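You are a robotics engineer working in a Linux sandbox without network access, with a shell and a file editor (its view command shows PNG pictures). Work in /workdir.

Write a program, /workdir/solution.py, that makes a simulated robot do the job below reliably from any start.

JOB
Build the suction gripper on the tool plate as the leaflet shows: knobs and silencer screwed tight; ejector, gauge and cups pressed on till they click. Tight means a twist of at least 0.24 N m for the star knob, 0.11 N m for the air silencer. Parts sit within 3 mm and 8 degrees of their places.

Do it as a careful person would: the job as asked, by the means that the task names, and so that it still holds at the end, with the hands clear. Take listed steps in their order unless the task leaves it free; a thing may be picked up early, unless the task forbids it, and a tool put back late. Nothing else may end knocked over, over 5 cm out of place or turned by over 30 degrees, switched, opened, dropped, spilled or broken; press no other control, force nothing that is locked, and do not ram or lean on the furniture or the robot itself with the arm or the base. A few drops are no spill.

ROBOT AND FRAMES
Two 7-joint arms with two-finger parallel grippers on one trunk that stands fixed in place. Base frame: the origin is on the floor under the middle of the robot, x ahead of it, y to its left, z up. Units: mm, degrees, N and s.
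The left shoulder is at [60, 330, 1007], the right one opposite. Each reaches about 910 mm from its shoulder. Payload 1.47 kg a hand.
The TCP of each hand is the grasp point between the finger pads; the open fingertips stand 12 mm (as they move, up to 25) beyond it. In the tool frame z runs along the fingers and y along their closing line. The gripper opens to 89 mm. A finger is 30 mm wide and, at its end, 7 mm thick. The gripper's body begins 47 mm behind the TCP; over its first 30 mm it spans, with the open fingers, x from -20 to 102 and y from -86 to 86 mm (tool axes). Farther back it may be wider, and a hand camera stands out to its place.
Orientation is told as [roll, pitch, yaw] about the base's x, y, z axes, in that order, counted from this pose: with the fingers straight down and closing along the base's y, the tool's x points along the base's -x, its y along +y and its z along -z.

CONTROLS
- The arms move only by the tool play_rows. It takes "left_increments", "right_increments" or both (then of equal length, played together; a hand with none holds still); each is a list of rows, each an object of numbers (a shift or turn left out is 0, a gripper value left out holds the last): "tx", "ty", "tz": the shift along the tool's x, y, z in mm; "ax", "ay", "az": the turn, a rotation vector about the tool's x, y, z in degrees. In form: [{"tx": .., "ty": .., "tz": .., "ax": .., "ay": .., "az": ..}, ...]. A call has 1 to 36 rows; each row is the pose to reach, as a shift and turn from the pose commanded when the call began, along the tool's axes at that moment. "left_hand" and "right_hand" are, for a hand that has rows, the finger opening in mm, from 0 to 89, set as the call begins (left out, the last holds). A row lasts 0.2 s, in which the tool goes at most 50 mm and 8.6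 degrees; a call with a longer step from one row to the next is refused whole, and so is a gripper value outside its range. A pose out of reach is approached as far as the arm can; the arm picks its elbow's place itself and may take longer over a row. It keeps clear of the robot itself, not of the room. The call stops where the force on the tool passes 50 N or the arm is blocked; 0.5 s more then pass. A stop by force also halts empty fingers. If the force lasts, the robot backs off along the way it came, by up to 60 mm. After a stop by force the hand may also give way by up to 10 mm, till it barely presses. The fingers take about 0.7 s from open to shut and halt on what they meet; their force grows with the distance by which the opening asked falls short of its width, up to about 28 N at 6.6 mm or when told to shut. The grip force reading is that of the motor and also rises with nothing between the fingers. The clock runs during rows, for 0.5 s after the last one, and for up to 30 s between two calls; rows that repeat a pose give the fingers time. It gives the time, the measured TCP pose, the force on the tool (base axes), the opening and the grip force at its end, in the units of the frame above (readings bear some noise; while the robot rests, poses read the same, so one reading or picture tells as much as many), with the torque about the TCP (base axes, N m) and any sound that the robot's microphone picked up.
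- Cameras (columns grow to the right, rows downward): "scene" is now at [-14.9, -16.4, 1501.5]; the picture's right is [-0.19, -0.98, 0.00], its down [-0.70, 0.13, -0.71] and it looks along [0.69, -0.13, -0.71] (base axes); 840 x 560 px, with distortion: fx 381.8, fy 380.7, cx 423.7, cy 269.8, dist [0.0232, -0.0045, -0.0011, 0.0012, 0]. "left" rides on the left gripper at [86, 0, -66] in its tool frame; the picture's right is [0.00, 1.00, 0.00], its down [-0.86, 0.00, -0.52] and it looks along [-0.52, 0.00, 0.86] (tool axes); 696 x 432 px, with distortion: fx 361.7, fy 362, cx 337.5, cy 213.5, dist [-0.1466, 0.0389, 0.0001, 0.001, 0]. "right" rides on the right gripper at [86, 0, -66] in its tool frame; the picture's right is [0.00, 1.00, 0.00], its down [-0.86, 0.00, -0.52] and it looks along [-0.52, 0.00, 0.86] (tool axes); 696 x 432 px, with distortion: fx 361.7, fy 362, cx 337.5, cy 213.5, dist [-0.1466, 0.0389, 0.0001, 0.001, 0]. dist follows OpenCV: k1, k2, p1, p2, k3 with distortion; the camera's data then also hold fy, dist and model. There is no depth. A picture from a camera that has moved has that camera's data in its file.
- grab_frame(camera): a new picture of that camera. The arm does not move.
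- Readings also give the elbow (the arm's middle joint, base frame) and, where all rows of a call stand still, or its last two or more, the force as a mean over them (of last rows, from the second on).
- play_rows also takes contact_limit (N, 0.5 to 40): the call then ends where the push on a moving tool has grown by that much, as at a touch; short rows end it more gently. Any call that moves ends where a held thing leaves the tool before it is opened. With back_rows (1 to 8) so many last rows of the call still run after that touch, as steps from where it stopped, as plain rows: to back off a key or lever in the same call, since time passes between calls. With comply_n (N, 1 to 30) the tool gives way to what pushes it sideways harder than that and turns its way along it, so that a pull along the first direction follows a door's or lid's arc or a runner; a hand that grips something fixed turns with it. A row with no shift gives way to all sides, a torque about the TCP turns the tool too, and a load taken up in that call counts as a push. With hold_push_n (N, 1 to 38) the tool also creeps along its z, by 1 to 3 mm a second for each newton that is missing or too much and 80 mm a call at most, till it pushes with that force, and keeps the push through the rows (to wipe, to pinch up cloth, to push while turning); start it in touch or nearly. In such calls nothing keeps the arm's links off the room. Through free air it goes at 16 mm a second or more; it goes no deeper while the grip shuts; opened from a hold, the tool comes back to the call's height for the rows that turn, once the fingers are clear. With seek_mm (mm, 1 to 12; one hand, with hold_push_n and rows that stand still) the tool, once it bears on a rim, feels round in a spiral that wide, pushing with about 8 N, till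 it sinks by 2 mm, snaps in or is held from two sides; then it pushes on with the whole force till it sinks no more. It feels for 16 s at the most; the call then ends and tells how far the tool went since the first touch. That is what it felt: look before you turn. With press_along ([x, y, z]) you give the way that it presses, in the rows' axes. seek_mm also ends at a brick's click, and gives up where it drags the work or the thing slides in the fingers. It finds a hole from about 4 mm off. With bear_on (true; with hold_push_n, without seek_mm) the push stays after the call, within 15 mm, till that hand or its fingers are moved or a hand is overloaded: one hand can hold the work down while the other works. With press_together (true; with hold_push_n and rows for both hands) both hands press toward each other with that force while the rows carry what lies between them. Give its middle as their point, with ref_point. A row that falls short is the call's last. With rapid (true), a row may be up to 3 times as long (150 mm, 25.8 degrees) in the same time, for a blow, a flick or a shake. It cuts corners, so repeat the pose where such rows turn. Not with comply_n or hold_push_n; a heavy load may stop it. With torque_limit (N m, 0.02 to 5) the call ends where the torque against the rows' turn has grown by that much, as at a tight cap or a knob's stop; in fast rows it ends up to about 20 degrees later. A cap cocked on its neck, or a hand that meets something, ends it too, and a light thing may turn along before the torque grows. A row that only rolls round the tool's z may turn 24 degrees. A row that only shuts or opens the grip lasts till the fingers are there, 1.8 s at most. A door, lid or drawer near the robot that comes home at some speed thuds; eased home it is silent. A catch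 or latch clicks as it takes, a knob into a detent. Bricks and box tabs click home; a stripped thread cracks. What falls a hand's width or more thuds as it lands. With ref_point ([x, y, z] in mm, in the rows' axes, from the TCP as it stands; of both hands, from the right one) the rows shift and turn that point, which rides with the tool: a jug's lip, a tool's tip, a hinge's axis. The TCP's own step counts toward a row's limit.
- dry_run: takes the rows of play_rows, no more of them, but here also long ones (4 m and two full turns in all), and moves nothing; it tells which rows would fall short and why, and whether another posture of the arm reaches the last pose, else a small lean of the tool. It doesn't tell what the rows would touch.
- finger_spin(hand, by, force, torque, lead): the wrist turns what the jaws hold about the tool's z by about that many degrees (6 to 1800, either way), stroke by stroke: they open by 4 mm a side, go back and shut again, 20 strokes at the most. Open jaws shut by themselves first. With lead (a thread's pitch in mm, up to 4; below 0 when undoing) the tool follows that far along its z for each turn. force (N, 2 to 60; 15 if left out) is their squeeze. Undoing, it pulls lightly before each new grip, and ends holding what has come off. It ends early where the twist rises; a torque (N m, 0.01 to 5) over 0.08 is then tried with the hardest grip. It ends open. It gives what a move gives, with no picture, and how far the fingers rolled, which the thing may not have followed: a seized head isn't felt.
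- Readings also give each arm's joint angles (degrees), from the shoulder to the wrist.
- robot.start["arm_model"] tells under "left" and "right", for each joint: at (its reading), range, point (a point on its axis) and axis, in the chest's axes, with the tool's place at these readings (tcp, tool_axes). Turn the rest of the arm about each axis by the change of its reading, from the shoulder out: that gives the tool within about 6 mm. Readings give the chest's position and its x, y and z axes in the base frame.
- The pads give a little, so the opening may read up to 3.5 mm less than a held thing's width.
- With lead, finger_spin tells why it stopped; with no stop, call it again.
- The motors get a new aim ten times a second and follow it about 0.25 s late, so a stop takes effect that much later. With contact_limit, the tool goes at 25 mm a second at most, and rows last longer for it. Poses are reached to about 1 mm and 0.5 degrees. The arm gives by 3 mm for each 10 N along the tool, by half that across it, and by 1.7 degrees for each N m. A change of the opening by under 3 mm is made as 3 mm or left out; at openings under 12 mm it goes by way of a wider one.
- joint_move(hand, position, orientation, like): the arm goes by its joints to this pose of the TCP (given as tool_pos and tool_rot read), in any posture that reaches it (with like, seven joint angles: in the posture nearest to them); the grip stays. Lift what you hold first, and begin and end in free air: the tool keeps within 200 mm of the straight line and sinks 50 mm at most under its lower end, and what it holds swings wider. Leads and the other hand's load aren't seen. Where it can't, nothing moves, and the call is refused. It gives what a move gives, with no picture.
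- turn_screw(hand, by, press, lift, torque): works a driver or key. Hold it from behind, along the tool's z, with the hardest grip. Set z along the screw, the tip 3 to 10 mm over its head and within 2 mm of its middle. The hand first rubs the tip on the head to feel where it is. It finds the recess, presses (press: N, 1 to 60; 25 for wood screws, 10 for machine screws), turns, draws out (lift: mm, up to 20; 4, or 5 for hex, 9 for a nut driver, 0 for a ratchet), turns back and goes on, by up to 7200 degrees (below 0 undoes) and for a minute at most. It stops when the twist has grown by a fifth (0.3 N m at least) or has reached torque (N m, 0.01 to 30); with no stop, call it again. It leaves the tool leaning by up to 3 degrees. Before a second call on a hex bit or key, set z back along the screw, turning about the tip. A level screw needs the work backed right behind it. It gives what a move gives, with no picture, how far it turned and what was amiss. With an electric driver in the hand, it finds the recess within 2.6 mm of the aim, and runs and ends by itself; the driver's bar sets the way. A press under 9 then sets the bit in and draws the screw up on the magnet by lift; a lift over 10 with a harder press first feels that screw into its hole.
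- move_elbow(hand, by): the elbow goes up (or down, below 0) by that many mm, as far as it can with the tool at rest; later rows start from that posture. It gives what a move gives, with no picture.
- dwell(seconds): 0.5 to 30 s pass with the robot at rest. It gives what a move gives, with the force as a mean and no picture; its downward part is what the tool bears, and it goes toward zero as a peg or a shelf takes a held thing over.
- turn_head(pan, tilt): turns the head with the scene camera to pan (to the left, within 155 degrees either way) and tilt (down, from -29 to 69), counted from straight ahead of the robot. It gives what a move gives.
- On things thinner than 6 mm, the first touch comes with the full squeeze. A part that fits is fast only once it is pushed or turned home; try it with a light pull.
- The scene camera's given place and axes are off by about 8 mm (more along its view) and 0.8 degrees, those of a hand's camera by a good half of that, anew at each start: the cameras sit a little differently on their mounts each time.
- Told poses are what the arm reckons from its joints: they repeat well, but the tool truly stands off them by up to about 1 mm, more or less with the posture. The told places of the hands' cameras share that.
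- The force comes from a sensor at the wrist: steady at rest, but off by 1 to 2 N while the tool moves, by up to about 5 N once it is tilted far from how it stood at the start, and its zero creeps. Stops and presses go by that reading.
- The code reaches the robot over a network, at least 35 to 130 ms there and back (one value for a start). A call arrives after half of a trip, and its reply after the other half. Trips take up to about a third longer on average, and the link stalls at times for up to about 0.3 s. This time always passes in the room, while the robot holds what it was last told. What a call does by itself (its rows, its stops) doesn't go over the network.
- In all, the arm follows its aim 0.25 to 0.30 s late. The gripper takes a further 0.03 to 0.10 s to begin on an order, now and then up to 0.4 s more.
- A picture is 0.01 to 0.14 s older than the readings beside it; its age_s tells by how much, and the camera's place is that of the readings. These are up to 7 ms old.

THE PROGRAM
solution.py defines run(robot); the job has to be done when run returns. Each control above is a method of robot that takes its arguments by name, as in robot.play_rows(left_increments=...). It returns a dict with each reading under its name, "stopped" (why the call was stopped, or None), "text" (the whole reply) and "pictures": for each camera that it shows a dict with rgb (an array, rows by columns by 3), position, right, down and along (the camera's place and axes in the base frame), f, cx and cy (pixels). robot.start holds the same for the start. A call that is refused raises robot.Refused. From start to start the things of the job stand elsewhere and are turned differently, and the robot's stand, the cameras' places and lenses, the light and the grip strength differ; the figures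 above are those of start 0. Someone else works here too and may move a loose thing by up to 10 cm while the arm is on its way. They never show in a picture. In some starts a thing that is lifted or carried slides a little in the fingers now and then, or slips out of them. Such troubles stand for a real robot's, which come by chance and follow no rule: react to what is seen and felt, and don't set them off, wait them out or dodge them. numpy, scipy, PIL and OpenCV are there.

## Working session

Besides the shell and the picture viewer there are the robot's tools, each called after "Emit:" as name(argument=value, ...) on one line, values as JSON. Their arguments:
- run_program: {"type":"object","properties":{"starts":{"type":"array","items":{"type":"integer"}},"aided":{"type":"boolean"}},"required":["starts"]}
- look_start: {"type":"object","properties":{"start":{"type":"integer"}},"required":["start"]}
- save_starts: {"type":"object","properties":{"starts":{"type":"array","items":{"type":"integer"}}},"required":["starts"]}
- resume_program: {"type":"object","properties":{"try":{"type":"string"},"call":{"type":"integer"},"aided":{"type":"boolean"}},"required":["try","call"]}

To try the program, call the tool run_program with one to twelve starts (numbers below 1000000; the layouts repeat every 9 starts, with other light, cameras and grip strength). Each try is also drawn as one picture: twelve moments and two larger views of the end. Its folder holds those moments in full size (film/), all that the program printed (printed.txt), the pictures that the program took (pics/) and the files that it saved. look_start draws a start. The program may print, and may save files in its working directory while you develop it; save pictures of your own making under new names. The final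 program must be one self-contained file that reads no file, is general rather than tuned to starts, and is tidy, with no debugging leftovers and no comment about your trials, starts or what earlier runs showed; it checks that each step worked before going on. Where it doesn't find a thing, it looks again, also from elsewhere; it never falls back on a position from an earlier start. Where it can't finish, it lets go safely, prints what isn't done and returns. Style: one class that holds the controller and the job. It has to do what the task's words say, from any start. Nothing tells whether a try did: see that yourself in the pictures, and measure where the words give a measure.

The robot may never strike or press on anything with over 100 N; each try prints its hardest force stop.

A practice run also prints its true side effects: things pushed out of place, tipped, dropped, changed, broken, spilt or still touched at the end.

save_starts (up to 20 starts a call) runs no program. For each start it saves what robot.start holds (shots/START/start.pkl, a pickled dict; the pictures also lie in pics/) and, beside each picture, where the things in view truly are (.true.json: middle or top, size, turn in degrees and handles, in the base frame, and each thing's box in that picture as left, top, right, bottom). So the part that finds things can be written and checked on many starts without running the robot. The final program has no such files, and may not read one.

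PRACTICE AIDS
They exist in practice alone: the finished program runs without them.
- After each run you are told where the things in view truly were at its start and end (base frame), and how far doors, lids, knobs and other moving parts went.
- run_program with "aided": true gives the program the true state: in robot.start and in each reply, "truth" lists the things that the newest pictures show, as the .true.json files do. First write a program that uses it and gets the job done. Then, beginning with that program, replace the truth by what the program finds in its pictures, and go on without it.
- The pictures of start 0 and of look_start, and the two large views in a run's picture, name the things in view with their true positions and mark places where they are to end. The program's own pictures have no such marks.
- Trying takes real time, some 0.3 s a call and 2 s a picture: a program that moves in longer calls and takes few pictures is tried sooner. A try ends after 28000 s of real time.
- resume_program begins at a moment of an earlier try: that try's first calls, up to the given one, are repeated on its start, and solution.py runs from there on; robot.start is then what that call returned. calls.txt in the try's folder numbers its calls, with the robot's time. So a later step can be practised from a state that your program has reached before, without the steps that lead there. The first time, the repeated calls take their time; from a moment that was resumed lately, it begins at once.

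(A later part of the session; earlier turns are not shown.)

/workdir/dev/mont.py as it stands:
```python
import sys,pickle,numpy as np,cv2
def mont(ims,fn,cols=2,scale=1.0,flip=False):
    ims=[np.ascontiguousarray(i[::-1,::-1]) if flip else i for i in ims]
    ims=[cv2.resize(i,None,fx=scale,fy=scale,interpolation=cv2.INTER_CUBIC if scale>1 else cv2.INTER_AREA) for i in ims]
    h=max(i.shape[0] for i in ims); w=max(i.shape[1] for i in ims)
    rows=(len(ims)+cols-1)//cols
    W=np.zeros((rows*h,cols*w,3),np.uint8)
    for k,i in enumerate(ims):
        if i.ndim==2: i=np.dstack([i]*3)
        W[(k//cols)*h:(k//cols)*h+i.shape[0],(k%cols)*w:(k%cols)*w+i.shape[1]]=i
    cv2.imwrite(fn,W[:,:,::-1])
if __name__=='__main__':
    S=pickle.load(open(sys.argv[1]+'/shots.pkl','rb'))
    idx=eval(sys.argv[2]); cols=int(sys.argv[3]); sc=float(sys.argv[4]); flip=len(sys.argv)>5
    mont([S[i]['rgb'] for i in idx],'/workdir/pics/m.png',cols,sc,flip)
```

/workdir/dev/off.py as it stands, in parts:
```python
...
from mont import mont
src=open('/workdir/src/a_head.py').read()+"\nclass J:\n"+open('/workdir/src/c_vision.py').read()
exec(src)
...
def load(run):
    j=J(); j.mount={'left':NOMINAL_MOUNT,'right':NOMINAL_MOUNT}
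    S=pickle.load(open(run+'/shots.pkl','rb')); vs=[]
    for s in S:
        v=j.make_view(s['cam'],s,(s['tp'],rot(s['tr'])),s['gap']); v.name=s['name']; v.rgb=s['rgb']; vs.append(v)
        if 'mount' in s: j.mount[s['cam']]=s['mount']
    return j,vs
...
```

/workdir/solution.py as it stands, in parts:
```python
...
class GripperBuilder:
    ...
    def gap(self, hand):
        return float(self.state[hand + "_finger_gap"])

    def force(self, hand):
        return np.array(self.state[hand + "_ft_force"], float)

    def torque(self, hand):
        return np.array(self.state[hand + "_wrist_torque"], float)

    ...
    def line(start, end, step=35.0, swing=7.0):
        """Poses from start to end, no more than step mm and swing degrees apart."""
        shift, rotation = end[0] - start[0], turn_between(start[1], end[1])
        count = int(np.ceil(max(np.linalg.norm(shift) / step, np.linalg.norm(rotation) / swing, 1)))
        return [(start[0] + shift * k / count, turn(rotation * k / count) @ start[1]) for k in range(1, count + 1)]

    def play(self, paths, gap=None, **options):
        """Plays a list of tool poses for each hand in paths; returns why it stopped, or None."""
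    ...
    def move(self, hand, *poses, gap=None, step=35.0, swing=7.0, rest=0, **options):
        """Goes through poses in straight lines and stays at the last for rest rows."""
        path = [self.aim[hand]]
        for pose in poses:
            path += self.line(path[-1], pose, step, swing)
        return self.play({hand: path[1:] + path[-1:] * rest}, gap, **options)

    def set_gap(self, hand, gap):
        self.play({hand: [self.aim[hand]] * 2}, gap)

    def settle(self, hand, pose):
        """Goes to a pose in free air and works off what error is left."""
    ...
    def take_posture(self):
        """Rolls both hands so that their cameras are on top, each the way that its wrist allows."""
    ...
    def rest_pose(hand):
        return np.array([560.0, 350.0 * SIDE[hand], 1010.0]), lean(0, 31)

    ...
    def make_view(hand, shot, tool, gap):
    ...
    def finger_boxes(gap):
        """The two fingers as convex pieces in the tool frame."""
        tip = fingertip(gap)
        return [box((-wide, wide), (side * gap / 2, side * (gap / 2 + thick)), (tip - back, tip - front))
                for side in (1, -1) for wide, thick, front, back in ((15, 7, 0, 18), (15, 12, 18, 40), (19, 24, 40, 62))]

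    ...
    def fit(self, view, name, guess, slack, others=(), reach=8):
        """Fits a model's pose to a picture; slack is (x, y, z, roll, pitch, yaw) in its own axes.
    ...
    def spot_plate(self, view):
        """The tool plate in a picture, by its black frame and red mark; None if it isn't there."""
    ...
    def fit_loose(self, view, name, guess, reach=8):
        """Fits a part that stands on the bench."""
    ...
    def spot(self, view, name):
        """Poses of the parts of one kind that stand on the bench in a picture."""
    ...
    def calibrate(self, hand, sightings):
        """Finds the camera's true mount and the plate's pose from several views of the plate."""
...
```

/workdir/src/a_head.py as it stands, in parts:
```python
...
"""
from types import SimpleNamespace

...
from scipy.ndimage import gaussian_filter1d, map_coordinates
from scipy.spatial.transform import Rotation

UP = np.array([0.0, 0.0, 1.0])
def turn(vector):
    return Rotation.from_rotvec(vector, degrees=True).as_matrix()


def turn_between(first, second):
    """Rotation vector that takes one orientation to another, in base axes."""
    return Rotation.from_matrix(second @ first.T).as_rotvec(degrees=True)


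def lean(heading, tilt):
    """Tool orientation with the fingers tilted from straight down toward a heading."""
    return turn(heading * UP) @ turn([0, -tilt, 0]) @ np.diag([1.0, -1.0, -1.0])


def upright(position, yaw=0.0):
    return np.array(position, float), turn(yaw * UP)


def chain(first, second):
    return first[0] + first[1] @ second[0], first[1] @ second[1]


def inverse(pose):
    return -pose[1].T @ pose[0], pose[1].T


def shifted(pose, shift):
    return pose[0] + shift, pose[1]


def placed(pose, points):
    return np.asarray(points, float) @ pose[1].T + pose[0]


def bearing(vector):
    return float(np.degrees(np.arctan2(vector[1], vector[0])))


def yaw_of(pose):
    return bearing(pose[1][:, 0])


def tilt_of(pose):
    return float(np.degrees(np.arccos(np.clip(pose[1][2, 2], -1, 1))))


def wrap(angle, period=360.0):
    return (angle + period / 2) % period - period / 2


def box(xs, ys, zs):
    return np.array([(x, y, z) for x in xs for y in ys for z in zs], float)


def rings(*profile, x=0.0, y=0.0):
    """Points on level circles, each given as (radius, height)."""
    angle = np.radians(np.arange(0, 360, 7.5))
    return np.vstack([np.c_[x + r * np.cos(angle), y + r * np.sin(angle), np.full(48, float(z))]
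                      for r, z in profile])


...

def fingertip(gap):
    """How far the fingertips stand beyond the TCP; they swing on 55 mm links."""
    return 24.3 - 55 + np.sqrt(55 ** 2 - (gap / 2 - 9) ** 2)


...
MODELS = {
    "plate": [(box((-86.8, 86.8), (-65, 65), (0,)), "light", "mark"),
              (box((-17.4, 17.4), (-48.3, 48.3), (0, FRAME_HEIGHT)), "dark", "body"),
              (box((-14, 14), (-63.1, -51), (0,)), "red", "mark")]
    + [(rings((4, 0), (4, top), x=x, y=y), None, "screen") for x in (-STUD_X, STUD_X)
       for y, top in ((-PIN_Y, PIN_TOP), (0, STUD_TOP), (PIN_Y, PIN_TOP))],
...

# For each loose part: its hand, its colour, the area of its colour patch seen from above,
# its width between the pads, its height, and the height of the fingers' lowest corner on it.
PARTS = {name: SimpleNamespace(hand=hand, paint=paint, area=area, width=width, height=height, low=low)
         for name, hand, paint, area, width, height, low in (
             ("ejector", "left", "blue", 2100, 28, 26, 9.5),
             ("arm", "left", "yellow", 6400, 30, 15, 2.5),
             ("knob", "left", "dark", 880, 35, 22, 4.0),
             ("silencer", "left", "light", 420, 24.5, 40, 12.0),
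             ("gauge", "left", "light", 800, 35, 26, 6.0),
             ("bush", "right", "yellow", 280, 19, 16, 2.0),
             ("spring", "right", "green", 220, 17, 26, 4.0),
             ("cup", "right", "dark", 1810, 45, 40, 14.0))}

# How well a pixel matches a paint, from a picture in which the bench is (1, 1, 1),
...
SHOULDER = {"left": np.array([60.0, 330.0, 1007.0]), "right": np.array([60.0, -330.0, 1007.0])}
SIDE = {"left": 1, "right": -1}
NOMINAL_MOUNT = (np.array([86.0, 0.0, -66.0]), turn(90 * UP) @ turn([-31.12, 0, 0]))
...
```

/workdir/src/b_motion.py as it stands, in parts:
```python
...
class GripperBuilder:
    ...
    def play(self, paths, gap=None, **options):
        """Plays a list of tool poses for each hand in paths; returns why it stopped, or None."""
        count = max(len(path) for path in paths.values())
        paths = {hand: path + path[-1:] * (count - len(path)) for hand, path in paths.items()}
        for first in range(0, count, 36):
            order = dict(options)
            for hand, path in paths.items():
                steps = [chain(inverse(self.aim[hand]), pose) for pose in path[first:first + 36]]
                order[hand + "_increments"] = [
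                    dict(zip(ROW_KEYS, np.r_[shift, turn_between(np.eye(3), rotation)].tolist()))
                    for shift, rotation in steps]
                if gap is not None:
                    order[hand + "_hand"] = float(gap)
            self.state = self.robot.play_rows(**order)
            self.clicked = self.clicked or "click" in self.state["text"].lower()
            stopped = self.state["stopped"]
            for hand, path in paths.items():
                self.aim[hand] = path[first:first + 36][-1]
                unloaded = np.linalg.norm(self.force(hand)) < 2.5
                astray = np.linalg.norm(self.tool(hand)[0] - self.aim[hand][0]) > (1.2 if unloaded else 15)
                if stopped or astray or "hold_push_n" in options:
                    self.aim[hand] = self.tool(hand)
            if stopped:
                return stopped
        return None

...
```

```bash
cd /workdir && cat > src/d_plan.py <<'E'

    # ---------------------------------------------------------------- planning

    @staticmethod
    def reaches(hand, tool):
        """Whether a tool pose lies well within the arm's reach."""
        axis = tool[1][:, 2]
        back = SHOULDER[hand] - (tool[0] - WRIST_BACK * axis)
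        along = back @ axis
        return np.hypot(np.linalg.norm(back - along * axis) - WRIST_OFFSET, along) < WRIST_REACH

    def obstacles(self, near, but=None):
        """Points on all known things round a place, save the one whose pose is but."""
        things = [(name, pose) for name, pose in [("plate", self.plate)] + self.fitted + self.loose
                  if pose is not but and np.linalg.norm(pose[0][:2] - near[:2]) < 320]
        points = np.vstack([placed(pose, SKELETONS[name]) for name, pose in things] + [[near - 500 * UP]])
        return points[np.linalg.norm(points[:, :2] - near[:2], axis=1) < 200]

    def clearance(self, tool, gap, points, load=None):
        """The least distance from the hand, and from a load given as (name, pose), to some points."""
        pieces = self.finger_boxes(gap) + [box((-20, 102), (-gap / 2 - 42, gap / 2 + 42), (-77, -47)),
                                           box((-45, 105), (-60, 60), (-260, -77))]
        local = ((points - tool[0]) @ tool[1]).astype(np.float32)
        least = min(np.maximum(piece[0] - local, local - piece[-1]).max(axis=1).min() for piece in pieces)
        if load is not None and PARTS[load[0]].round:
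            part, away = PARTS[load[0]], points - load[1][0]
            least = min(least, np.maximum(np.linalg.norm(away[:, :2], axis=1) - part.width / 2,
                                          np.maximum(-away[:, 2], away[:, 2] - part.height)).min())
        return float(least)

    @staticmethod
    def grip_pose(name, pose, heading, tilt):
        """The tool pose that has a standing part just ahead of the fingers' lowest corner."""
        part = PARTS[name]
        rotation = lean(heading, tilt)
        corner = pose[0] + part.low * UP - turn(heading * UP) @ [2, 0, 0]
        return corner - rotation @ [-15, 0, fingertip(part.width)], rotation

    @staticmethod
    def outward(hand, point):
        return bearing(point - SHOULDER[hand])

    def plan_grip(self, name, pose, headings):
        """The roomiest way to take a part from the bench; None if there is none."""
        part = PARTS[name]
        points = self.obstacles(pose[0], but=pose)
        best = None
        for heading in headings:
            for tilt in part.tilts:
                tool = self.grip_pose(name, pose, heading, tilt)
                if not (self.reaches(part.hand, tool) and self.reaches(part.hand, shifted(tool, 60 * UP))):
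                    continue
                for way in (UP, -tool[1][:, 2]):
                    cost = (abs(wrap(heading - self.outward(part.hand, pose[0]))) / 30
                            + abs(tilt - part.tilts[0]) / 5 + 2 * (way is not UP))
                    if best and ROOM - cost <= best.merit:
                        continue
                    room = min(self.clearance(shifted(tool, way * rise), part.width + PLAY, points,
                                              (name, shifted(pose, way * rise)) if rise else None)
                               for rise in (0, 15, 35, 60))
                    merit = min(room, ROOM) * (1 if room > 0 else 3) - cost
                    if best is None or merit > best.merit:
                        best = SimpleNamespace(tool=tool, way=way, room=room, merit=merit, heading=heading, tilt=tilt)
        return best
E
python3 - <<'E'
import re
s=open('/workdir/src/a_head.py').read()
s=s.replace('''PARTS = {name: SimpleNamespace(hand=hand, paint=paint, area=area, width=width, height=height, low=low)
         for name, hand, paint, area, width, height, low in (
             ("ejector", "left", "blue", 2100, 28, 26, 9.5),
             ("arm", "left", "yellow", 6400, 30, 15, 2.5),
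             ("knob", "left", "dark", 880, 35, 22, 4.0),
             ("silencer", "left", "light", 420, 24.5, 40, 12.0),
             ("gauge", "left", "light", 800, 35, 26, 6.0),
             ("bush", "right", "yellow", 280, 19, 16, 2.0),
             ("spring", "right", "green", 220, 17, 26, 4.0),
             ("cup", "right", "dark", 1810, 45, 40, 14.0))}
''','''PARTS = {name: SimpleNamespace(hand=hand, paint=paint, area=area, width=width, height=height, low=low,
                               tilts=tilts, round=name not in ("ejector", "arm"))
         for name, hand, paint, area, width, height, low, tilts in (
             ("ejector", "left", "blue", 2100, 28, 26, 9.5, (40,)),
             ("arm", "left", "yellow", 6400, 30, 15, 2.5, (25,)),
             ("knob", "left", "dark", 880, 35, 22, 4.0, (35,)),
             ("silencer", "left", "light", 420, 24.5, 40, 12.0, (35, 45)),
             ("gauge", "left", "light", 800, 35, 26, 6.0, (35, 45)),
             ("bush", "right", "yellow", 280, 19, 16, 2.0, (35, 45)),
             ("spring", "right", "green", 220, 17, 26, 4.0, (35, 45)),
             ("cup", "right", "dark", 1810, 45, 40, 14.0, (35, 45)))}
''')
s=s.replace('''def fingertip(gap):''','''def skeleton(pieces):
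    """Points about 3 mm apart along all edges of some convex pieces."""
    points = []
    for piece in pieces:
        corners = piece[ConvexHull(piece, qhull_options="QJ").simplices]
        for first, second in zip(corners.reshape(-1, 3), np.roll(corners, 1, axis=1).reshape(-1, 3)):
            points.append(np.linspace(first, second, 2 + int(np.linalg.norm(second - first) / 3)))
    points = np.vstack(points)
    return points[np.unique(np.floor(points / 4), axis=0, return_index=True)[1]]


def fingertip(gap):''')
s=s.replace('from scipy.spatial.transform','from scipy.spatial import ConvexHull\nfrom scipy.spatial.transform')
s=s.replace('''# For each loose part: its hand''','''SKELETONS = {name: skeleton([points for points, _, role in model if role != "mark"]
                            + [box((-87, 87), (-65, 65), (-12, 0)), rings((62, -45), (62, -12))] * (name == "plate"))
             for name, model in MODELS.items()}

# For each loose part: its hand''')
s=s.replace('''SIDE = {''','''WRIST_BACK, WRIST_OFFSET, WRIST_REACH = 247.0, 76.0, 620.0
PLAY, ROOM = 14.0, 10.0    # the fingers' extra opening round a part; the clearance worth having
SIDE = {''')
open('/workdir/src/a_head.py','w').write(s)
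E
cat > dev/mk.sh <<'E'
cd /workdir; cat src/[a-y]_*.py dev/x_common.py dev/$1.py > solution.py
E
cat > dev/x_common.py <<'E'

import pickle,os
np.set_printoptions(precision=2,suppress=True,linewidth=170)
class Proxy:
    def __init__(s,r): s.r=r; s.n=0; s.start=r.start; s.Refused=r.Refused
    def __getattr__(s,k):
        f=getattr(s.r,k)
        def g(**kw):
            s.n+=1; return f(**kw)
        return g
class X(GripperBuilder):
    shots=[]
    def __init__(self,robot,resume=None):
        super().__init__(Proxy(robot))
        if resume:
            d=pickle.load(open('/workdir/runs/'+resume[0]+'/cp_'+resume[1]+'.pkl','rb')); self.robot.n=d.pop('n'); self.__dict__.update(d)
    def cp(self,tag):
        d={k:v for k,v in self.__dict__.items() if k not in('robot',)}; d['n']=self.robot.n
        d['state']={k:v for k,v in self.state.items() if k!='pictures'}
        pickle.dump(d,open('cp_'+tag+'.pkl','wb')); print('== checkpoint',tag,'call',self.robot.n,'t',self.state['t'])
    def look(self,hand):
        shot = self.robot.grab_frame(camera=hand)["pictures"][hand]
        rec=dict(shot,cam=hand,name='',tp=self.tool(hand)[0],tr=self.state[hand+'_tool_rot'],gap=self.gap(hand),mount=self.mount[hand],n=self.robot.n,plate=self.plate,held=self.held[hand],fitted=list(self.fitted),loose=list(self.loose)); self.shots.append(rec)
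        return self.make_view(hand, shot, self.tool(hand), self.gap(hand))
    def save(self): pickle.dump(self.shots,open('shots.pkl','wb'))
    def show(self,h,tag=''):
        l=self.state; extra=[x for x in l['text'].split('\n') if not x.startswith(('t:','left_','right_','chest','head','left joints','right joints'))]
        part=chain(self.tool(h),self.held[h])[0] if self.held[h] is not None else self.tool(h)[0]
        print(tag,'at',part,'dev',self.tool(h)[0]-self.aim[h][0],'F',self.force(h),'T',self.torque(h),'gap',self.gap(h),l[h+'_grip_force'],[e[:160] for e in extra])
    def cal(self,h):
        s=SIDE[h]; sg=[]
        for p,phi,th in (([660,s*100,960],-20*s,31),([640,-20,880],0,35),([700,20*s-20,900],-80*s,45),([620,-20,900],-25*s,15),([670,-20,900],-25*s,50)):
            self.move(h,(np.array(p,float),lean(phi,th)),rest=2); v=self.look(h); f=self.spot_plate(v)
            if f: sg.append((v,f))
        print('cal',h,len(sg),self.calibrate(h,sg),self.plate[0],yaw_of(self.plate))
        self.move(h,shifted(self.aim[h],UP*60),self.rest_pose(h))
    def xpick(self,name,xy,heading,tilt,off=0):
        part=PARTS[name]; h=part.hand
        g=self.grip_pose(name,upright([*xy,self.bench]),heading,tilt); back=g[1][:,0]*[1,1,0]
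        self.move(h,(np.r_[self.aim[h][0][:2],940],self.aim[h][1]),(np.r_[g[0][:2]-20*back[:2],940],g[1]),shifted(g,UP*(130 if name=='arm' else 75)-30*back),gap=89,rest=2)
        v=self.look(h); c=self.spot(v,name)
        if not c: c=[self.fit_loose(v,name,upright([*xy,self.bench])).pose]
        pose=min(c,key=lambda p:np.linalg.norm(p[0][:2]-xy))
        if name in('arm','ejector'): heading=heading+wrap(yaw_of(pose)-heading,180)
        if name=='knob': heading=heading+wrap(yaw_of(pose)+90-heading,180/7)
        g=self.grip_pose(name,pose,heading,tilt)
        self.move(h,shifted(g,UP*45),gap=part.width+14); self.settle(h,shifted(g,UP*30))
        self.move(h,shifted(self.aim[h],-UP*30),step=5,contact_limit=6); self.show(h,'down')
        self.set_gap(h,0); self.held[h]=chain(inverse(self.tool(h)),pose); self.held[h][0][1]=0 ; self.show(h,'shut')
        self.move(h,shifted(g,UP*40),step=15,rest=3); self.show(h,'lifted')
        return pose,heading
    def inhand(self,name,slack=(3,1,3,1,3,1)):
        h=PARTS[name].hand; v=self.look(h); g=chain(v.tool,self.held[h]); f=self.fit(v,name,g,slack)
        d=chain(inverse(g),f.pose); print('  inhand',name,f.pose[0]-g[0],turn_between(g[1],f.pose[1]),'sup %.2f n %d'%(f.support,f.seen)); return v,f
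    def tool_for(self,h,pose): return chain(pose,inverse(self.held[h]))
    def down(self,h): return (self.aim[h][1].T@-UP).tolist()
E
cat > dev/x2.py <<'E'
def run(robot):
    j=X(robot); j.take_posture(); h='left'
    try:
        j.cal('right'); j.cal(h)
        j.xpick('ejector',[710,353],-83,40); v,f=j.inhand('ejector'); j.held[h]=chain(inverse(v.tool),f.pose)
        tgt=chain(j.plate,upright([0,0,0],-90)); T=j.tool_for(h,tgt)
        j.move(h,shifted(j.aim[h],UP*90),shifted(T,UP*90),shifted(T,UP*30),rest=2)
        j.settle(h,shifted(T,UP*12)); j.show(h,'above')
        j.move(h,shifted(j.aim[h],-UP*16),step=2,contact_limit=4); j.show(h,'touch')
        j.cp('touch')
        for F in (10,16,22,28):
            j.play({h:[j.aim[h]]*10},hold_push_n=F,press_along=j.down(h)); j.show(h,'press %d'%F)
            if j.clicked: break
        j.play({h:[j.aim[h]]*2}); j.show(h,'still')
        j.move(h,shifted(j.aim[h],UP*3),rest=2); j.show(h,'pull')
        j.move(h,shifted(j.aim[h],-UP*3),rest=1);
        j.set_gap(h,42); j.held[h]=None; j.move(h,shifted(T,UP*60),rest=2,gap=None); v=j.look(h)
        f=j.fit(v,'ejector',tgt,(2,2,2,1,1,1)); print('ej',f.pose[0],yaw_of(f.pose),tilt_of(f.pose),f.support)
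        j.fitted.append(('ejector',tgt))
        j.xpick('arm',[673,124],30,25); j.inhand('arm')
        tgt=chain(j.plate,upright([-70,0,0],-90)); T=j.tool_for(h,tgt)
        j.move(h,shifted(j.aim[h],UP*70),shifted(T,UP*65),rest=2)
        j.settle(h,shifted(T,UP*32)); j.show(h,'above')
        j.move(h,shifted(j.aim[h],-UP*36),step=3,contact_limit=5); j.show(h,'touch')
        j.set_gap(h,44); j.held[h]=None; j.move(h,shifted(T,UP*110),rest=2,gap=None); v=j.look(h)
        f=j.fit(v,'arm',tgt,(2,2,2,1,1,1)); print('arm',f.pose[0],yaw_of(f.pose),tilt_of(f.pose),f.support)
        j.cp('arm1')
        G={}
        for hand,s in SIDE.items():
            R=lean(-25*s,30); c=placed(j.plate,[-70,98*s,30])-turn(-25*s*UP)@[4,0,0]
            G[hand]=(c-R@[-15,0,fingertip(8)],R)
        for hand in SIDE:
            j.move(hand,shifted(G[hand],UP*110),shifted(G[hand],UP*50),gap=30,rest=2); j.look(hand); j.settle(hand,G[hand]); j.show(hand,'at rod')
        j.play({k:[j.aim[k]]*2 for k in SIDE},0); j.show('left','shut'); j.show('right','shut')
        def both(d,**kw):
            r=j.play({k:j.line(j.aim[k],shifted(j.aim[k],d),kw.get('step',10))+[shifted(j.aim[k],d)]*2 for k in SIDE},**{k:v for k,v in kw.items() if k!='step'}); j.show('left',str(d)); j.show('right',str(d))
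        both(UP*45); j.look('left'); j.look('right')
        both(j.plate[1][:,0]*140); j.look('left'); j.look('right')
        both(-UP*48,step=3,contact_limit=5)
        j.play({k:[j.aim[k]]*2 for k in SIDE},30); both(UP*70)
        tgt=chain(j.plate,upright([70,0,0],-90))
        for k in SIDE:
            v=j.look(k); f=j.fit(v,'arm',tgt,(2,2,2,1,1,1)); print('arm',f.pose[0],yaw_of(f.pose),tilt_of(f.pose),f.support)
        j.fitted.append(('arm',tgt))
        j.move('right',j.rest_pose('right'))
        j.cp('arm2')
    finally: j.save()
E
sh dev/mk.sh x2; python3 -c "
import time;t=time.time()
exec(open('solution.py').read()); print(time.time()-t,{k:len(v) for k,v in SKELETONS.items()})"
```

```text
0.8291015625 {'plate': 2146, 'ejector': 336, 'arm': 724, 'knob': 272, 'silencer': 318, 'gauge': 218, 'bush': 122, 'spring': 147, 'cup': 389}
```

Emit:
run_program(starts=[0])

```text
start 0: the program ran to its end; ended at 140 s after 88 calls; force stops 0; side effects: none; picture: runs/008_start0/film.png
truly, at the start (base frame, mm): cup arm middle [673.0, 124.0, 778.0], turned 30.0 degrees; guide bush middle [611.0, -167.0, 748.0], turned 86.0 degrees; coil spring middle [611.0, -103.0, 753.0], turned 106.0 degrees; guide bush middle [550.0, -179.0, 748.0], turned 103.0 degrees; coil spring middle [529.0, -226.0, 753.0], turned 95.0 degrees; cup arm middle [750.0, 245.0, 778.0], turned -3.0 degrees; guide bush middle [530.0, -301.0, 748.0], turned 67.0 degrees; coil spring middle [656.0, -265.0, 753.0], turned 64.0 degrees; guide bush middle [550.0, -356.0, 748.0], turned 119.0 degrees; coil spring middle [749.0, -297.0, 753.0], turned 79.0 degrees; star knob middle [532.0, 306.0, 751.0], turned 61.0 degrees; suction cup middle [739.0, -249.0,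 760.0], turned 88.0 degrees; suction cup middle [587.0, -254.0, 760.0], turned 85.0 degrees; star knob middle [544.0, 388.0, 751.0], turned 120.0 degrees; suction cup middle [700.0, -155.0, 760.0], turned 113.0 degrees; suction cup middle [719.0, -365.0, 760.0], turned 117.0 degrees
truly, at the end (base frame, mm): cup arm middle [780.0, -20.0, 823.0], turned -90.0 degrees; guide bush middle [611.0, -167.0, 748.0], turned 86.0 degrees; coil spring middle [611.0, -103.0, 753.0], turned 106.0 degrees; guide bush middle [550.0, -179.0, 748.0], turned 103.0 degrees; coil spring middle [529.0, -226.0, 753.0], turned 95.0 degrees; cup arm middle [750.0, 245.0, 778.0], turned -3.0 degrees; guide bush middle [530.0, -301.0, 748.0], turned 67.0 degrees; coil spring middle [656.0, -265.0, 753.0], turned 64.0 degrees; guide bush middle [550.0, -356.0, 748.0], turned 119.0 degrees; coil spring middle [749.0, -297.0, 753.0], turned 79.0 degrees; star knob middle [532.0, 306.0, 751.0], turned 61.0 degrees; suction cup middle [739.0, -249.0, 760.0], turned 88.0 degrees; suction cup middle [587.0, -254.0, 760.0], turned 85.0 degrees; star knob middle [544.0, 388.0, 751.0], turned 120.0 degrees; suction cup middle [700.0, -155.0, 760.0], turned 113.0 degrees; suction cup middle [719.0, -365.0, 760.0], turned 117.0 degrees
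27.9 []
  inhand arm [0.15 0.12 0.53] [ 0.2  -0.07  0.05] sup 0.99 n 147
above at [639.21 -19.45 817.07] dev [-0.08  0.29 -0.74] F [-0.6 -0.1 -3.3] T [ 0.   -0.09  0.04] gap 29.9 27.6 []
touch at [639.96 -20.25 785.87] dev [0. 0. 0.] F [-0.8  0.3 -2.7] T [-0.01 -0.08  0.03] gap 29.9 27.9 ["stopped in row 12 (left hand): the force on the tool changed by as much as was asked; the commanded pose now lies on the row's line, as far along as the tool go"]
arm [639.81 -20.44 786.09] -90.08944077811731 0.2795196888223962 0.9592592592592593
== checkpoint arm1 call 65 t 107.2
at rod at [636.9  79.1 843.4] dev [ 0.47 -0.17  0.17] F [-0.4  0.3 -0.6] T [-0.05 -0.1  -0.01] gap 29.5 0.1 []
at rod at [ 636.  -118.9  842.9] dev [-0.4   0.41 -0.77] F [-0.2  1.2 -0.2] T [-0.14 -0.03 -0.1 ] gap 29.5 0.1 []
shut at [636.6  78.6 843.4] dev [ 0.17 -0.67  0.17] F [-0.9 -0.8 -0.1] T [-0.09 -0.1  -0.03] gap 7.9 27.8 []
shut at [ 636.  -118.8  842.9] dev [-0.4   0.51 -0.77] F [-0.7  1.6 -0.2] T [-0.17 -0.1  -0.15] gap 7.9 28.3 []
[ 0.  0. 45.] at [636.8  78.9 887.9] dev [ 0.37 -0.37 -0.33] F [-0.3 -2.  -2.2] T [-0.04 -0.05 -0.02] gap 7.9 28.5 []
[ 0.  0. 45.] at [ 635.7 -118.8  887.2] dev [-0.7   0.51 -1.47] F [-0.4  3.3 -1.8] T [-0.13 -0.07 -0.08] gap 7.9 27.5 []
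[140.    -0.01   0.  ] at [776.8  78.8 888.1] dev [ 0.37 -0.46 -0.13] F [-0.3 -1.  -1.4] T [-0.12 -0.07 -0.05] gap 7.9 27.8 []
[140.    -0.01   0.  ] at [ 775.8 -118.7  888.2] dev [-0.6   0.63 -0.47] F [-0.5  2.2 -2.6] T [-0.2  -0.08 -0.06] gap 7.9 27.8 []
[ -0.  -0. -48.] at [776.4  78.7 843.5] dev [0. 0. 0.] F [-0.8  0.2 -0.1] T [-0.02 -0.12 -0.02] gap 7.9 27.5 ["stopped in row 18 (right hand): the force on the tool changed by as much as was asked; the commanded pose now lies on the row's line, as far along as the tool g"]
[ -0.  -0. -48.] at [ 776.4 -118.9  843.1] dev [0. 0. 0.] F [-0.2  0.9  0.3] T [-0.1  -0.1  -0.04] gap 7.9 27.9 ["stopped in row 18 (right hand): the force on the tool changed by as much as was asked; the commanded pose now lies on the row's line, as far along as the tool g"]
[ 0.  0. 70.] at [776.4  78.8 913.3] dev [ 0.   0.1 -0.2] F [-0.4  0.2 -0.6] T [-0.03 -0.11  0.01] gap 30.2 0.1 []
[ 0.  0. 70.] at [ 776.2 -118.6  913.5] dev [-0.2  0.3  0.4] F [-0.2  1.1  0. ] T [-0.14 -0.03 -0.1 ] gap 30.2 0.1 []
arm [779.38 -19.69 785.54] -90.04648227793699 1.536504104582249 0.9662921348314607
arm [780.92 -19.72 786.56] -90.16135257265378 1.205209110816342 0.9848484848484849
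== checkpoint arm2 call 88 t 140.2
```

```bash
cd /workdir && head -22 runs/008_start0/printed.txt | cut -c1-420
```

```text
cal right 4 0.12752339841429938 [710.99 -20.12 785.49] -0.017154917322166535
cal left 5 0.15697871600584218 [709.48 -20.03 784.94] -0.005583171977599518
down at [709.4 358.9 778.6] dev [-0.09  0.13  0.21] F [-0.5 -0.1  0.2] T [ 0.03 -0.06  0.05] gap 42.1 0.1 []
shut at [709.96 352.8  740.81] dev [-0.29  0.03  0.11] F [-0.6 -0.1  0.2] T [-0.01 -0.04  0.03] gap 28.1 27.8 []
lifted at [710.41 352.98 780.6 ] dev [ 0.11  0.13 -0.09] F [-0.7 -0.1 -1. ] T [ 0.05 -0.07  0.07] gap 28.1 27.6 []
  inhand ejector [-0.19  0.67  0.99] [ 2.08  0.45 -0.04] sup 0.98 n 174
above at [709.88 -20.6  796.32] dev [-0.06 -0.39 -0.18] F [-0.7  0.1 -1. ] T [ 0.04 -0.08  0.07] gap 28.1 27.6 []
touch at [710.03 -20.   789.92] dev [0. 0. 0.] F [-0.6  1.1 -0.3] T [ 0.05 -0.03  0.01] gap 28.1 28.3 ["stopped in row 6 (left hand): the force on the tool changed by as much as was asked; the commanded pose now lies on the row's line, as far along as the tool got"]
== checkpoint touch call 37 t 61.0
press 10 at [710.13 -19.47 787.89] dev [0. 0. 0.] F [-5.4  3.9  8.6] T [0.3  0.17 0.  ] gap 28.1 28.1 []
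press 16 at [710.23 -19.66 787.53] dev [0. 0. 0.] F [-8.8  5.7 13.8] T [0.19 0.26 0.02] gap 28.1 27.9 []
press 22 at [709.81 -20.12 785.88] dev [0. 0. 0.] F [-13.8   7.4  20.5] T [0.1 0.4 0. ] gap 28.1 28.0 ['heard: snap']
press 28 at [709.84 -20.43 784.44] dev [0. 0. 0.] F [-16.4   9.1  26.4] T [-0.12  0.51  0.05] gap 28.1 27.8 []
still at [709.84 -20.43 784.44] dev [0. 0. 0.] F [-16.5   9.2  26.3] T [-0.14  0.5   0.05] gap 28.1 28.1 []
pull at [709.84 -20.43 784.44] dev [ 0.  0. -3.] F [-14.3   8.   22.5] T [-0.18  0.42  0.03] gap 28.1 27.6 []
ej [709.68 -20.36 787.02] -89.98797954580851 2.263889441154755 0.7670682730923695
down at [674.3 124.2 770.7] dev [-0.08 -0.49 -0.65] F [-0.6 -0.1 -0.5] T [ 0.02 -0.11 -0.02] gap 43.9 0.0 []
shut at [672.94 123.47 740.67] dev [-0.18 -0.39 -0.65] F [-0.6  0.4 -0.6] T [-0.06  0.15 -0.07] gap 29.9 27.6 []
lifted at [672.88 123.01 780.76] dev [-0.11 -0.6  -0.44] F [-0.3  0.3 -4.1] T [-0.03 -0.11 -0.03] gap 29.9 27.9 []
  inhand arm [0.15 0.12 0.53] [ 0.2  -0.07  0.05] sup 0.99 n 147
above at [639.21 -19.45 817.07] dev [-0.08  0.29 -0.74] F [-0.6 -0.1 -3.3] T [ 0.   -0.09  0.04] gap 29.9 27.6 []
touch at [639.96 -20.25 785.87] dev [0. 0. 0.] F [-0.8  0.3 -2.7] T [-0.01 -0.08  0.03] gap 29.9 27.9 ["stopped in row 12 (left hand): the force on the tool changed by as much as was asked; the commanded pose now lies on the row's line, as far along as the tool go"]
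```

View /workdir/runs/008_start0/film.png

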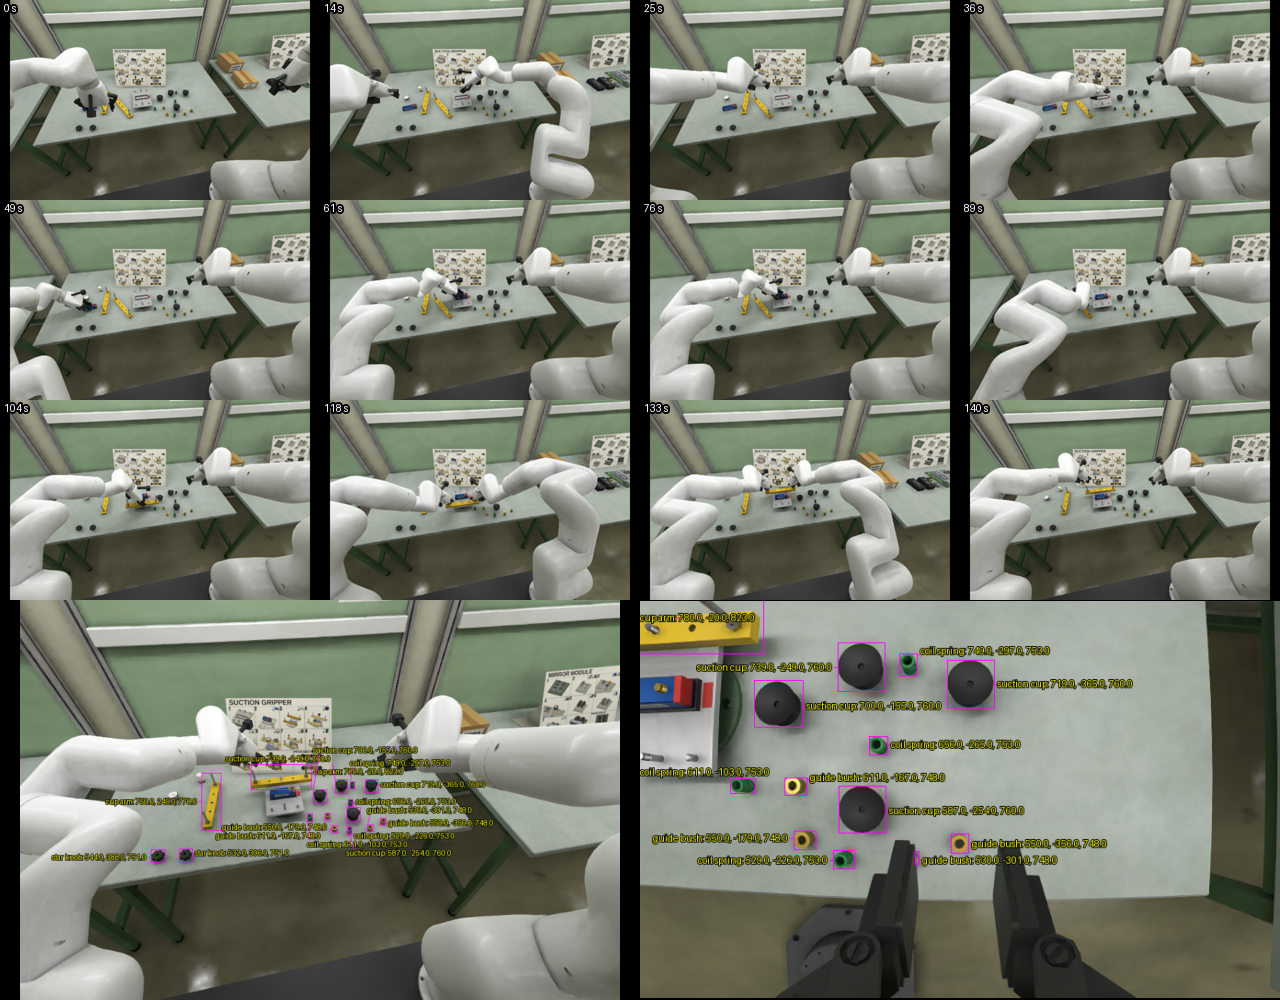

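```bash
cd /workdir && sed -i 's/self.clicked = self.clicked or "click" in self.state\["text"\].lower()/self.clicked = self.clicked or bool(re.search("heard:.*(snap|click)", self.state["text"]))/' src/b_motion.py && sed -i 's/^from types import SimpleNamespace/import re\nfrom types import SimpleNamespace/' src/a_head.py && cat > dev/x3.py <<'E'
def about(pose,c,a):
    R=turn(a*UP); return c+R@(pose[0]-c),R@pose[1]
def run(robot):
    j=X(robot,('008_start0','arm2')); h='left'
    try:
        j.move(h,shifted(j.aim[h],UP*40))
        j.xpick('arm',[750,245],-3,25); j.inhand('arm')
        tgt=chain(j.plate,upright([-70,0,0],-90)); T=j.tool_for(h,tgt)
        j.move(h,shifted(j.aim[h],UP*110),shifted(T,UP*105),rest=2)
        j.settle(h,shifted(T,UP*32)); j.show(h,'above')
        j.move(h,shifted(j.aim[h],-UP*36),step=3,contact_limit=5); j.show(h,'touch')
        j.set_gap(h,44); j.held[h]=None; j.move(h,shifted(T,UP*110),rest=2,gap=None); v=j.look(h)
        j.fitted.append(('arm',tgt))
        j.cp('arm3')
        j.xpick('knob',[532,306],0,35); v,f=j.inhand('knob',(3,1,3,1,3,10)); 
        c=placed(j.plate,[70,0,26]); cur=chain(j.aim[h],j.held[h]); hd=bearing(j.aim[h][1][:,2])
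        tgt=(c,turn((8-hd)*UP)@cur[1]); T=j.tool_for(h,tgt)
        j.move(h,shifted(j.aim[h],UP*130),shifted(T,UP*100),shifted(T,UP*25),rest=2); v,f=j.inhand('knob',(3,1,3,1,3,10))
        j.settle(h,shifted(T,UP*8)); j.show(h,'above')
        j.cp('knob')
        for i in range(14):
            j.move(h,shifted(j.aim[h],-UP*1.5),rest=2); j.show(h,'push')
            if j.force(h)[2]>3: break
        base=None
        for s in range(8):
            a0=j.aim[h]
            r=j.play({h:[about(a0,c,-a) for a in np.linspace(0,77.1,13)[1:]]+[about(a0,c,-77.1)]*2},torque_limit=0.15); j.show(h,'turned %.1f'%bearing(j.tool(h)[1][:,2]))
            if r: break
            j.play({h:[j.aim[h]]*2},46)
            a1=j.aim[h]; j.play({h:[about(a1,c,a) for a in np.linspace(0,77.1,11)[1:]]})
            v=j.look(h); f=max((j.fit(v,'knob',upright(c-UP*5,y),(1,1,6,2,2,10)) for y in (0,13,26,39)),key=lambda f:f.support); print('   knob',f.pose[0],yaw_of(f.pose)%(360/7),tilt_of(f.pose),f.support)
            j.set_gap(h,0); j.show(h,'   shut')
        j.cp('turned')
    finally: j.save()
E
sh dev/mk.sh x3
```

```text
(no output)
```

Emit:
resume_program(try="008_start0", call=88)

```text
start 0: the program ran to its end; ended at 278 s after 88 calls; force stops 0; side effects: sg knob0 is still touched; picture: runs/009_start0/film.png
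truly, at the start (base frame, mm): cup arm middle [673.0, 124.0, 778.0], turned 30.0 degrees; guide bush middle [611.0, -167.0, 748.0], turned 86.0 degrees; coil spring middle [611.0, -103.0, 753.0], turned 106.0 degrees; guide bush middle [550.0, -179.0, 748.0], turned 103.0 degrees; coil spring middle [529.0, -226.0, 753.0], turned 95.0 degrees; cup arm middle [750.0, 245.0, 778.0], turned -3.0 degrees; guide bush middle [530.0, -301.0, 748.0], turned 67.0 degrees; coil spring middle [656.0, -265.0, 753.0], turned 64.0 degrees; guide bush middle [550.0, -356.0, 748.0], turned 119.0 degrees; coil spring middle [749.0, -297.0, 753.0], turned 79.0 degrees; star knob middle [532.0, 306.0, 751.0], turned 61.0 degrees; suction cup middle [739.0, -249.0, 760.0], turned 88.0 degrees; suction cup middle [587.0, -254.0, 760.0], turned 85.0 degrees; star knob middle [544.0, 388.0, 751.0], turned 120.0 degrees; suction cup middle [700.0, -155.0, 760.0], turned 113.0 degrees; suction cup middle [719.0, -365.0, 760.0], turned 117.0 degrees
truly, at the end (base frame, mm): cup arm middle [780.0, -20.0, 823.0], turned -90.0 degrees; guide bush middle [611.0, -167.0, 748.0], turned 86.0 degrees; coil spring middle [611.0, -103.0, 753.0], turned 106.0 degrees; guide bush middle [550.0, -179.0, 748.0], turned 103.0 degrees; coil spring middle [529.0, -226.0, 753.0], turned 95.0 degrees; cup arm middle [640.0, -37.0, 845.0], turned -90.0 degrees; guide bush middle [530.0, -301.0, 748.0], turned 67.0 degrees; coil spring middle [656.0, -265.0, 753.0], turned 64.0 degrees; guide bush middle [550.0, -356.0, 748.0], turned 119.0 degrees; coil spring middle [749.0, -297.0, 753.0], turned 79.0 degrees; star knob middle [780.0, -20.0, 817.0], turned 160.0 degrees; suction cup middle [739.0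, -249.0, 760.0], turned 88.0 degrees; suction cup middle [587.0, -254.0, 760.0], turned 85.0 degrees; suction cup middle [700.0, -155.0, 760.0], turned 113.0 degrees; suction cup middle [719.0, -365.0, 760.0], turned 117.0 degrees; vacuum ejector middle [710.0, -20.0, 804.0], turned -90.0 degrees
0.68 0.57 4.43] F [-1.   2.1  2.5] T [-0.01  0.02  0.1 ] gap 34.9 27.5 []
   knob [778.78 -20.33 809.03] 44.956843953397744 2.5010943411640585 0.7677419354838709
   shut at [779.   -20.14 804.21] dev [ 0.3  1.1 -0.6] F [-0.6  2.8 -0.4] T [-0.01 -0.12 -0.04] gap 35.3 28.0 []
turned -68.9 at [779.41 -19.08 803.71] dev [ 1.26  0.52 -1.1 ] F [ 5.9  0.6 -0.4] T [0.   0.   0.07] gap 35.3 27.8 []
   knob [779.83 -20.   809.9 ] 18.884348829074025 0.822895099184268 0.8385093167701864
   shut at [777.52 -20.41 804.21] dev [-0.96 -0.25  0.5 ] F [ 0.   0.3 -0.8] T [-0.03 -0.07 -0.01] gap 33.8 27.9 []
turned -69.3 at [778.96 -18.19 804.02] dev [-0.2  1.   0.3] F [ 5.   0.3 -0.5] T [0.02 0.18 0.1 ] gap 33.8 28.2 []
   knob [779.05 -20.11 808.66] 44.32428565255019 2.879830133944376 0.8322981366459627
   shut at [777.98 -20.04 803.81] dev [-0.46 -0.15  0.1 ] F [-0.3  0.1 -0.8] T [ 0.01 -0.12 -0.01] gap 35.3 27.3 []
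turned -69.0 at [778.94 -18.46 803.71] dev [-0.4  0.6  0. ] F [ 4.2  1.3 -0.6] T [-0.02 -0.06  0.07] gap 35.3 27.7 []
   knob [779.82 -20.13 809.02] 18.479180412009075 1.2821409710074598 0.810126582278481
   shut at [778.02 -20.43 803.91] dev [-0.46 -0.25  0.2 ] F [-0.3  0.3 -0.6] T [-0.02 -0.1  -0.04] gap 34.9 28.1 []
turned -69.1 at [779.02 -18.49 803.93] dev [-0.2  0.8  0.2] F [ 4.4  1.2 -0.1] T [ 0.   -0.04  0.06] gap 34.9 27.6 []
   knob [778.97 -20.21 808.39] 44.65782663087175 2.636615331581731 0.8375
   shut at [777.41 -20.29 804.01] dev [-1.06 -0.25  0.3 ] F [-0.4  0.1 -0.3] T [ 0.   -0.08 -0.01] gap 35.3 27.9 []
turned -69.0 at [778.85 -18.24 803.61] dev [-0.4  0.8 -0.1] F [ 0.   3.3 -0.1] T [ 0.02 -0.03  0.05] gap 35.3 28.0 []
   knob [779.85 -19.95 808.87] 18.875157978291874 0.8868377110617138 0.81875
   shut at [777.42 -20.31 804.11] dev [-1.06 -0.15  0.4 ] F [ 0.1 -0.1 -0.7] T [ 0.   -0.05 -0.03] gap 35.3 28.2 []
turned -69.2 at [778.91 -18.18 803.62] dev [-0.3  1.  -0.1] F [ 1.1  2.5 -0.1] T [0.04 0.16 0.05] gap 35.3 27.7 []
   knob [779.17 -20.31 807.75] 44.65352230695654 2.954528891591638 0.8375
   shut at [777.41 -20.29 803.71] dev [-1.06 -0.25  0.  ] F [-0.2  0.9 -0.7] T [-0.09 -0.1  -0.06] gap 34.9 27.9 []
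turned -69.0 at [778.85 -17.84 803.71] dev [0. 0. 0.] F [-0.1  2.4 -0.5] T [ 0.03 -0.03  0.06] gap 34.9 27.7 []
   knob [779.89 -20.09 808.11] 18.67368774893478 0.7788043031157323 0.84375
   shut at [778.27 -20.22 804.01] dev [-0.57  0.74  0.3 ] F [-4.   3.2  0.5] T [-0.06 -0.08 -0.06] gap 35.3 27.7 []
== checkpoint turned call 176 t 277.7
```

```bash
cd /workdir && head -30 runs/009_start0/printed.txt | cut -c1-260; python3 dev/mont.py runs/009_start0 "[0,1,2,3,4,5]" 2 1
```

```text
down at [744.2 244.7 770.8] dev [-0.21  0.02  0.06] F [ 0.   0.6 -0.2] T [-0.08 -0.03 -0.04] gap 43.9 0.1 []
shut at [743.48 245.09 740.57] dev [-0.01  0.32  0.36] F [-0.2  0.5 -0.1] T [-0.03  0.19 -0.04] gap 29.9 28.0 []
lifted at [744.23 246.1  779.87] dev [ 0.23  0.51 -0.74] F [-0.3  0.2 -3.9] T [-0.03 -0.09 -0.01] gap 29.9 27.7 []
  inhand arm [ 3.17 -0.19  0.53] [-0.03 -0.52 -0.01] sup 0.66 n 146
above at [639.45 -19.87 816.87] dev [0.28 0.07 0.01] F [-0.3  0.1 -3.3] T [ 0.   -0.05  0.02] gap 29.9 28.2 []
touch at [639.94 -20.27 811.27] dev [0. 0. 0.] F [-0.2  0.4 -2.5] T [ 0.   -0.03  0.01] gap 29.9 28.3 ["stopped in row 5 (left hand): the force on the tool changed by as much as was asked; the commanded pose now lies on the row's line, as far along as the tool
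== checkpoint arm3 call 109 t 167.6
down at [527.9 304.5 771.9] dev [-0.09 -0.5   0.46] F [-0.3  0.6 -0.4] T [-0.06 -0.09 -0.06] gap 49.0 0.1 []
shut at [531.19 305.08 740.25] dev [-0.09 -0.4   0.66] F [-0.5  0.7 -0.4] T [-0.08 -0.11 -0.07] gap 34.9 28.0 []
lifted at [530.76 304.88 780.42] dev [-0.18 -0.62  0.09] F [-0.5  0.3 -1.1] T [-0.03 -0.15 -0.03] gap 34.9 28.1 []
  inhand knob [-0.2  -0.18  1.61] [-1.39  3.5  -0.43] sup 0.70 n 117
  inhand knob [-0.31 -0.12 -0.31] [-0.47  1.68 -0.1 ] sup 0.71 n 119
above at [779.42 -20.52 818.63] dev [-0.14 -0.05 -0.27] F [-0.2  0.3 -1. ] T [-0.01 -0.1  -0.02] gap 34.9 27.5 []
== checkpoint knob call 126 t 192.8
push at [779.32 -20.52 817.43] dev [-0.24 -0.05  0.03] F [-0.5  0.2 -0.8] T [-0.01 -0.13 -0.02] gap 34.9 27.7 []
push at [779.62 -20.52 815.43] dev [ 0.06 -0.05 -0.47] F [-0.6  0.2 -1.1] T [-0.01 -0.16 -0.02] gap 34.9 27.9 []
push at [779.42 -20.62 814.53] dev [-0.14 -0.15  0.13] F [-0.6  0.4 -0.7] T [-0.03 -0.13 -0.03] gap 34.9 27.9 []
push at [779.72 -20.42 813.43] dev [0.16 0.05 0.53] F [-0.7  0.2 -0.8] T [-0.02 -0.14 -0.02] gap 34.9 27.7 []
push at [779.72 -20.72 811.13] dev [ 0.16 -0.25 -0.27] F [-0.3  0.5 -0.8] T [-0.05 -0.12 -0.04] gap 34.9 27.8 []
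push at [779.53 -20.21 809.92] dev [0.06 0.45 0.03] F [-0.5  1.8 -1. ] T [ 0.04 -0.1  -0.01] gap 34.9 27.8 []
push at [779.21 -19.87 808.72] dev [-0.24  0.65  0.33] F [-0.3  3.2 -0.7] T [ 0.08 -0.11 -0.03] gap 34.9 27.7 []
push at [779.28 -19.91 808.72] dev [-0.24  0.65  1.83] F [-1.   3.2  0.5] T [ 0.09 -0.14  0.  ] gap 34.9 27.4 []
push at [779.28 -19.91 808.72] dev [-0.24  0.65  3.33] F [-2.2  3.9  2.7] T [ 0.09 -0.1   0.01] gap 34.9 28.2 []
push at [779.34 -19.95 808.73] dev [-0.24  0.65  4.83] F [-2.6  4.2  3.6] T [ 0.1  -0.08 -0.01] gap 34.9 28.1 []
turned -69.2 at [779.67 -19.61 808.32] dev [0.68 0.57 4.43] F [-1.   2.1  2.5] T [-0.01  0.02  0.1 ] gap 34.9 27.5 []
   knob [778.78 -20.33 809.03] 44.956843953397744 2.5010943411640585 0.7677419354838709
   shut at [779.   -20.14 804.21] dev [ 0.3  1.1 -0.6] F [-0.6  2.8 -0.4] T [-0.01 -0.12 -0.04] gap 35.3 28.0 []
turned -68.9 at [779.41 -19.08 803.71] dev [ 1.26  0.52 -1.1 ] F [ 5.9  0.6 -0.4] T [0.   0.   0.07] gap 35.3 27.8 []
   knob [779.83 -20.   809.9 ] 18.884348829074025 0.822895099184268 0.8385093167701864
   shut at [777.52 -20.41 804.21] dev [-0.96 -0.25  0.5 ] F [ 0.   0.3 -0.8] T [-0.03 -0.07 -0.01] gap 33.8 27.9 []
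```

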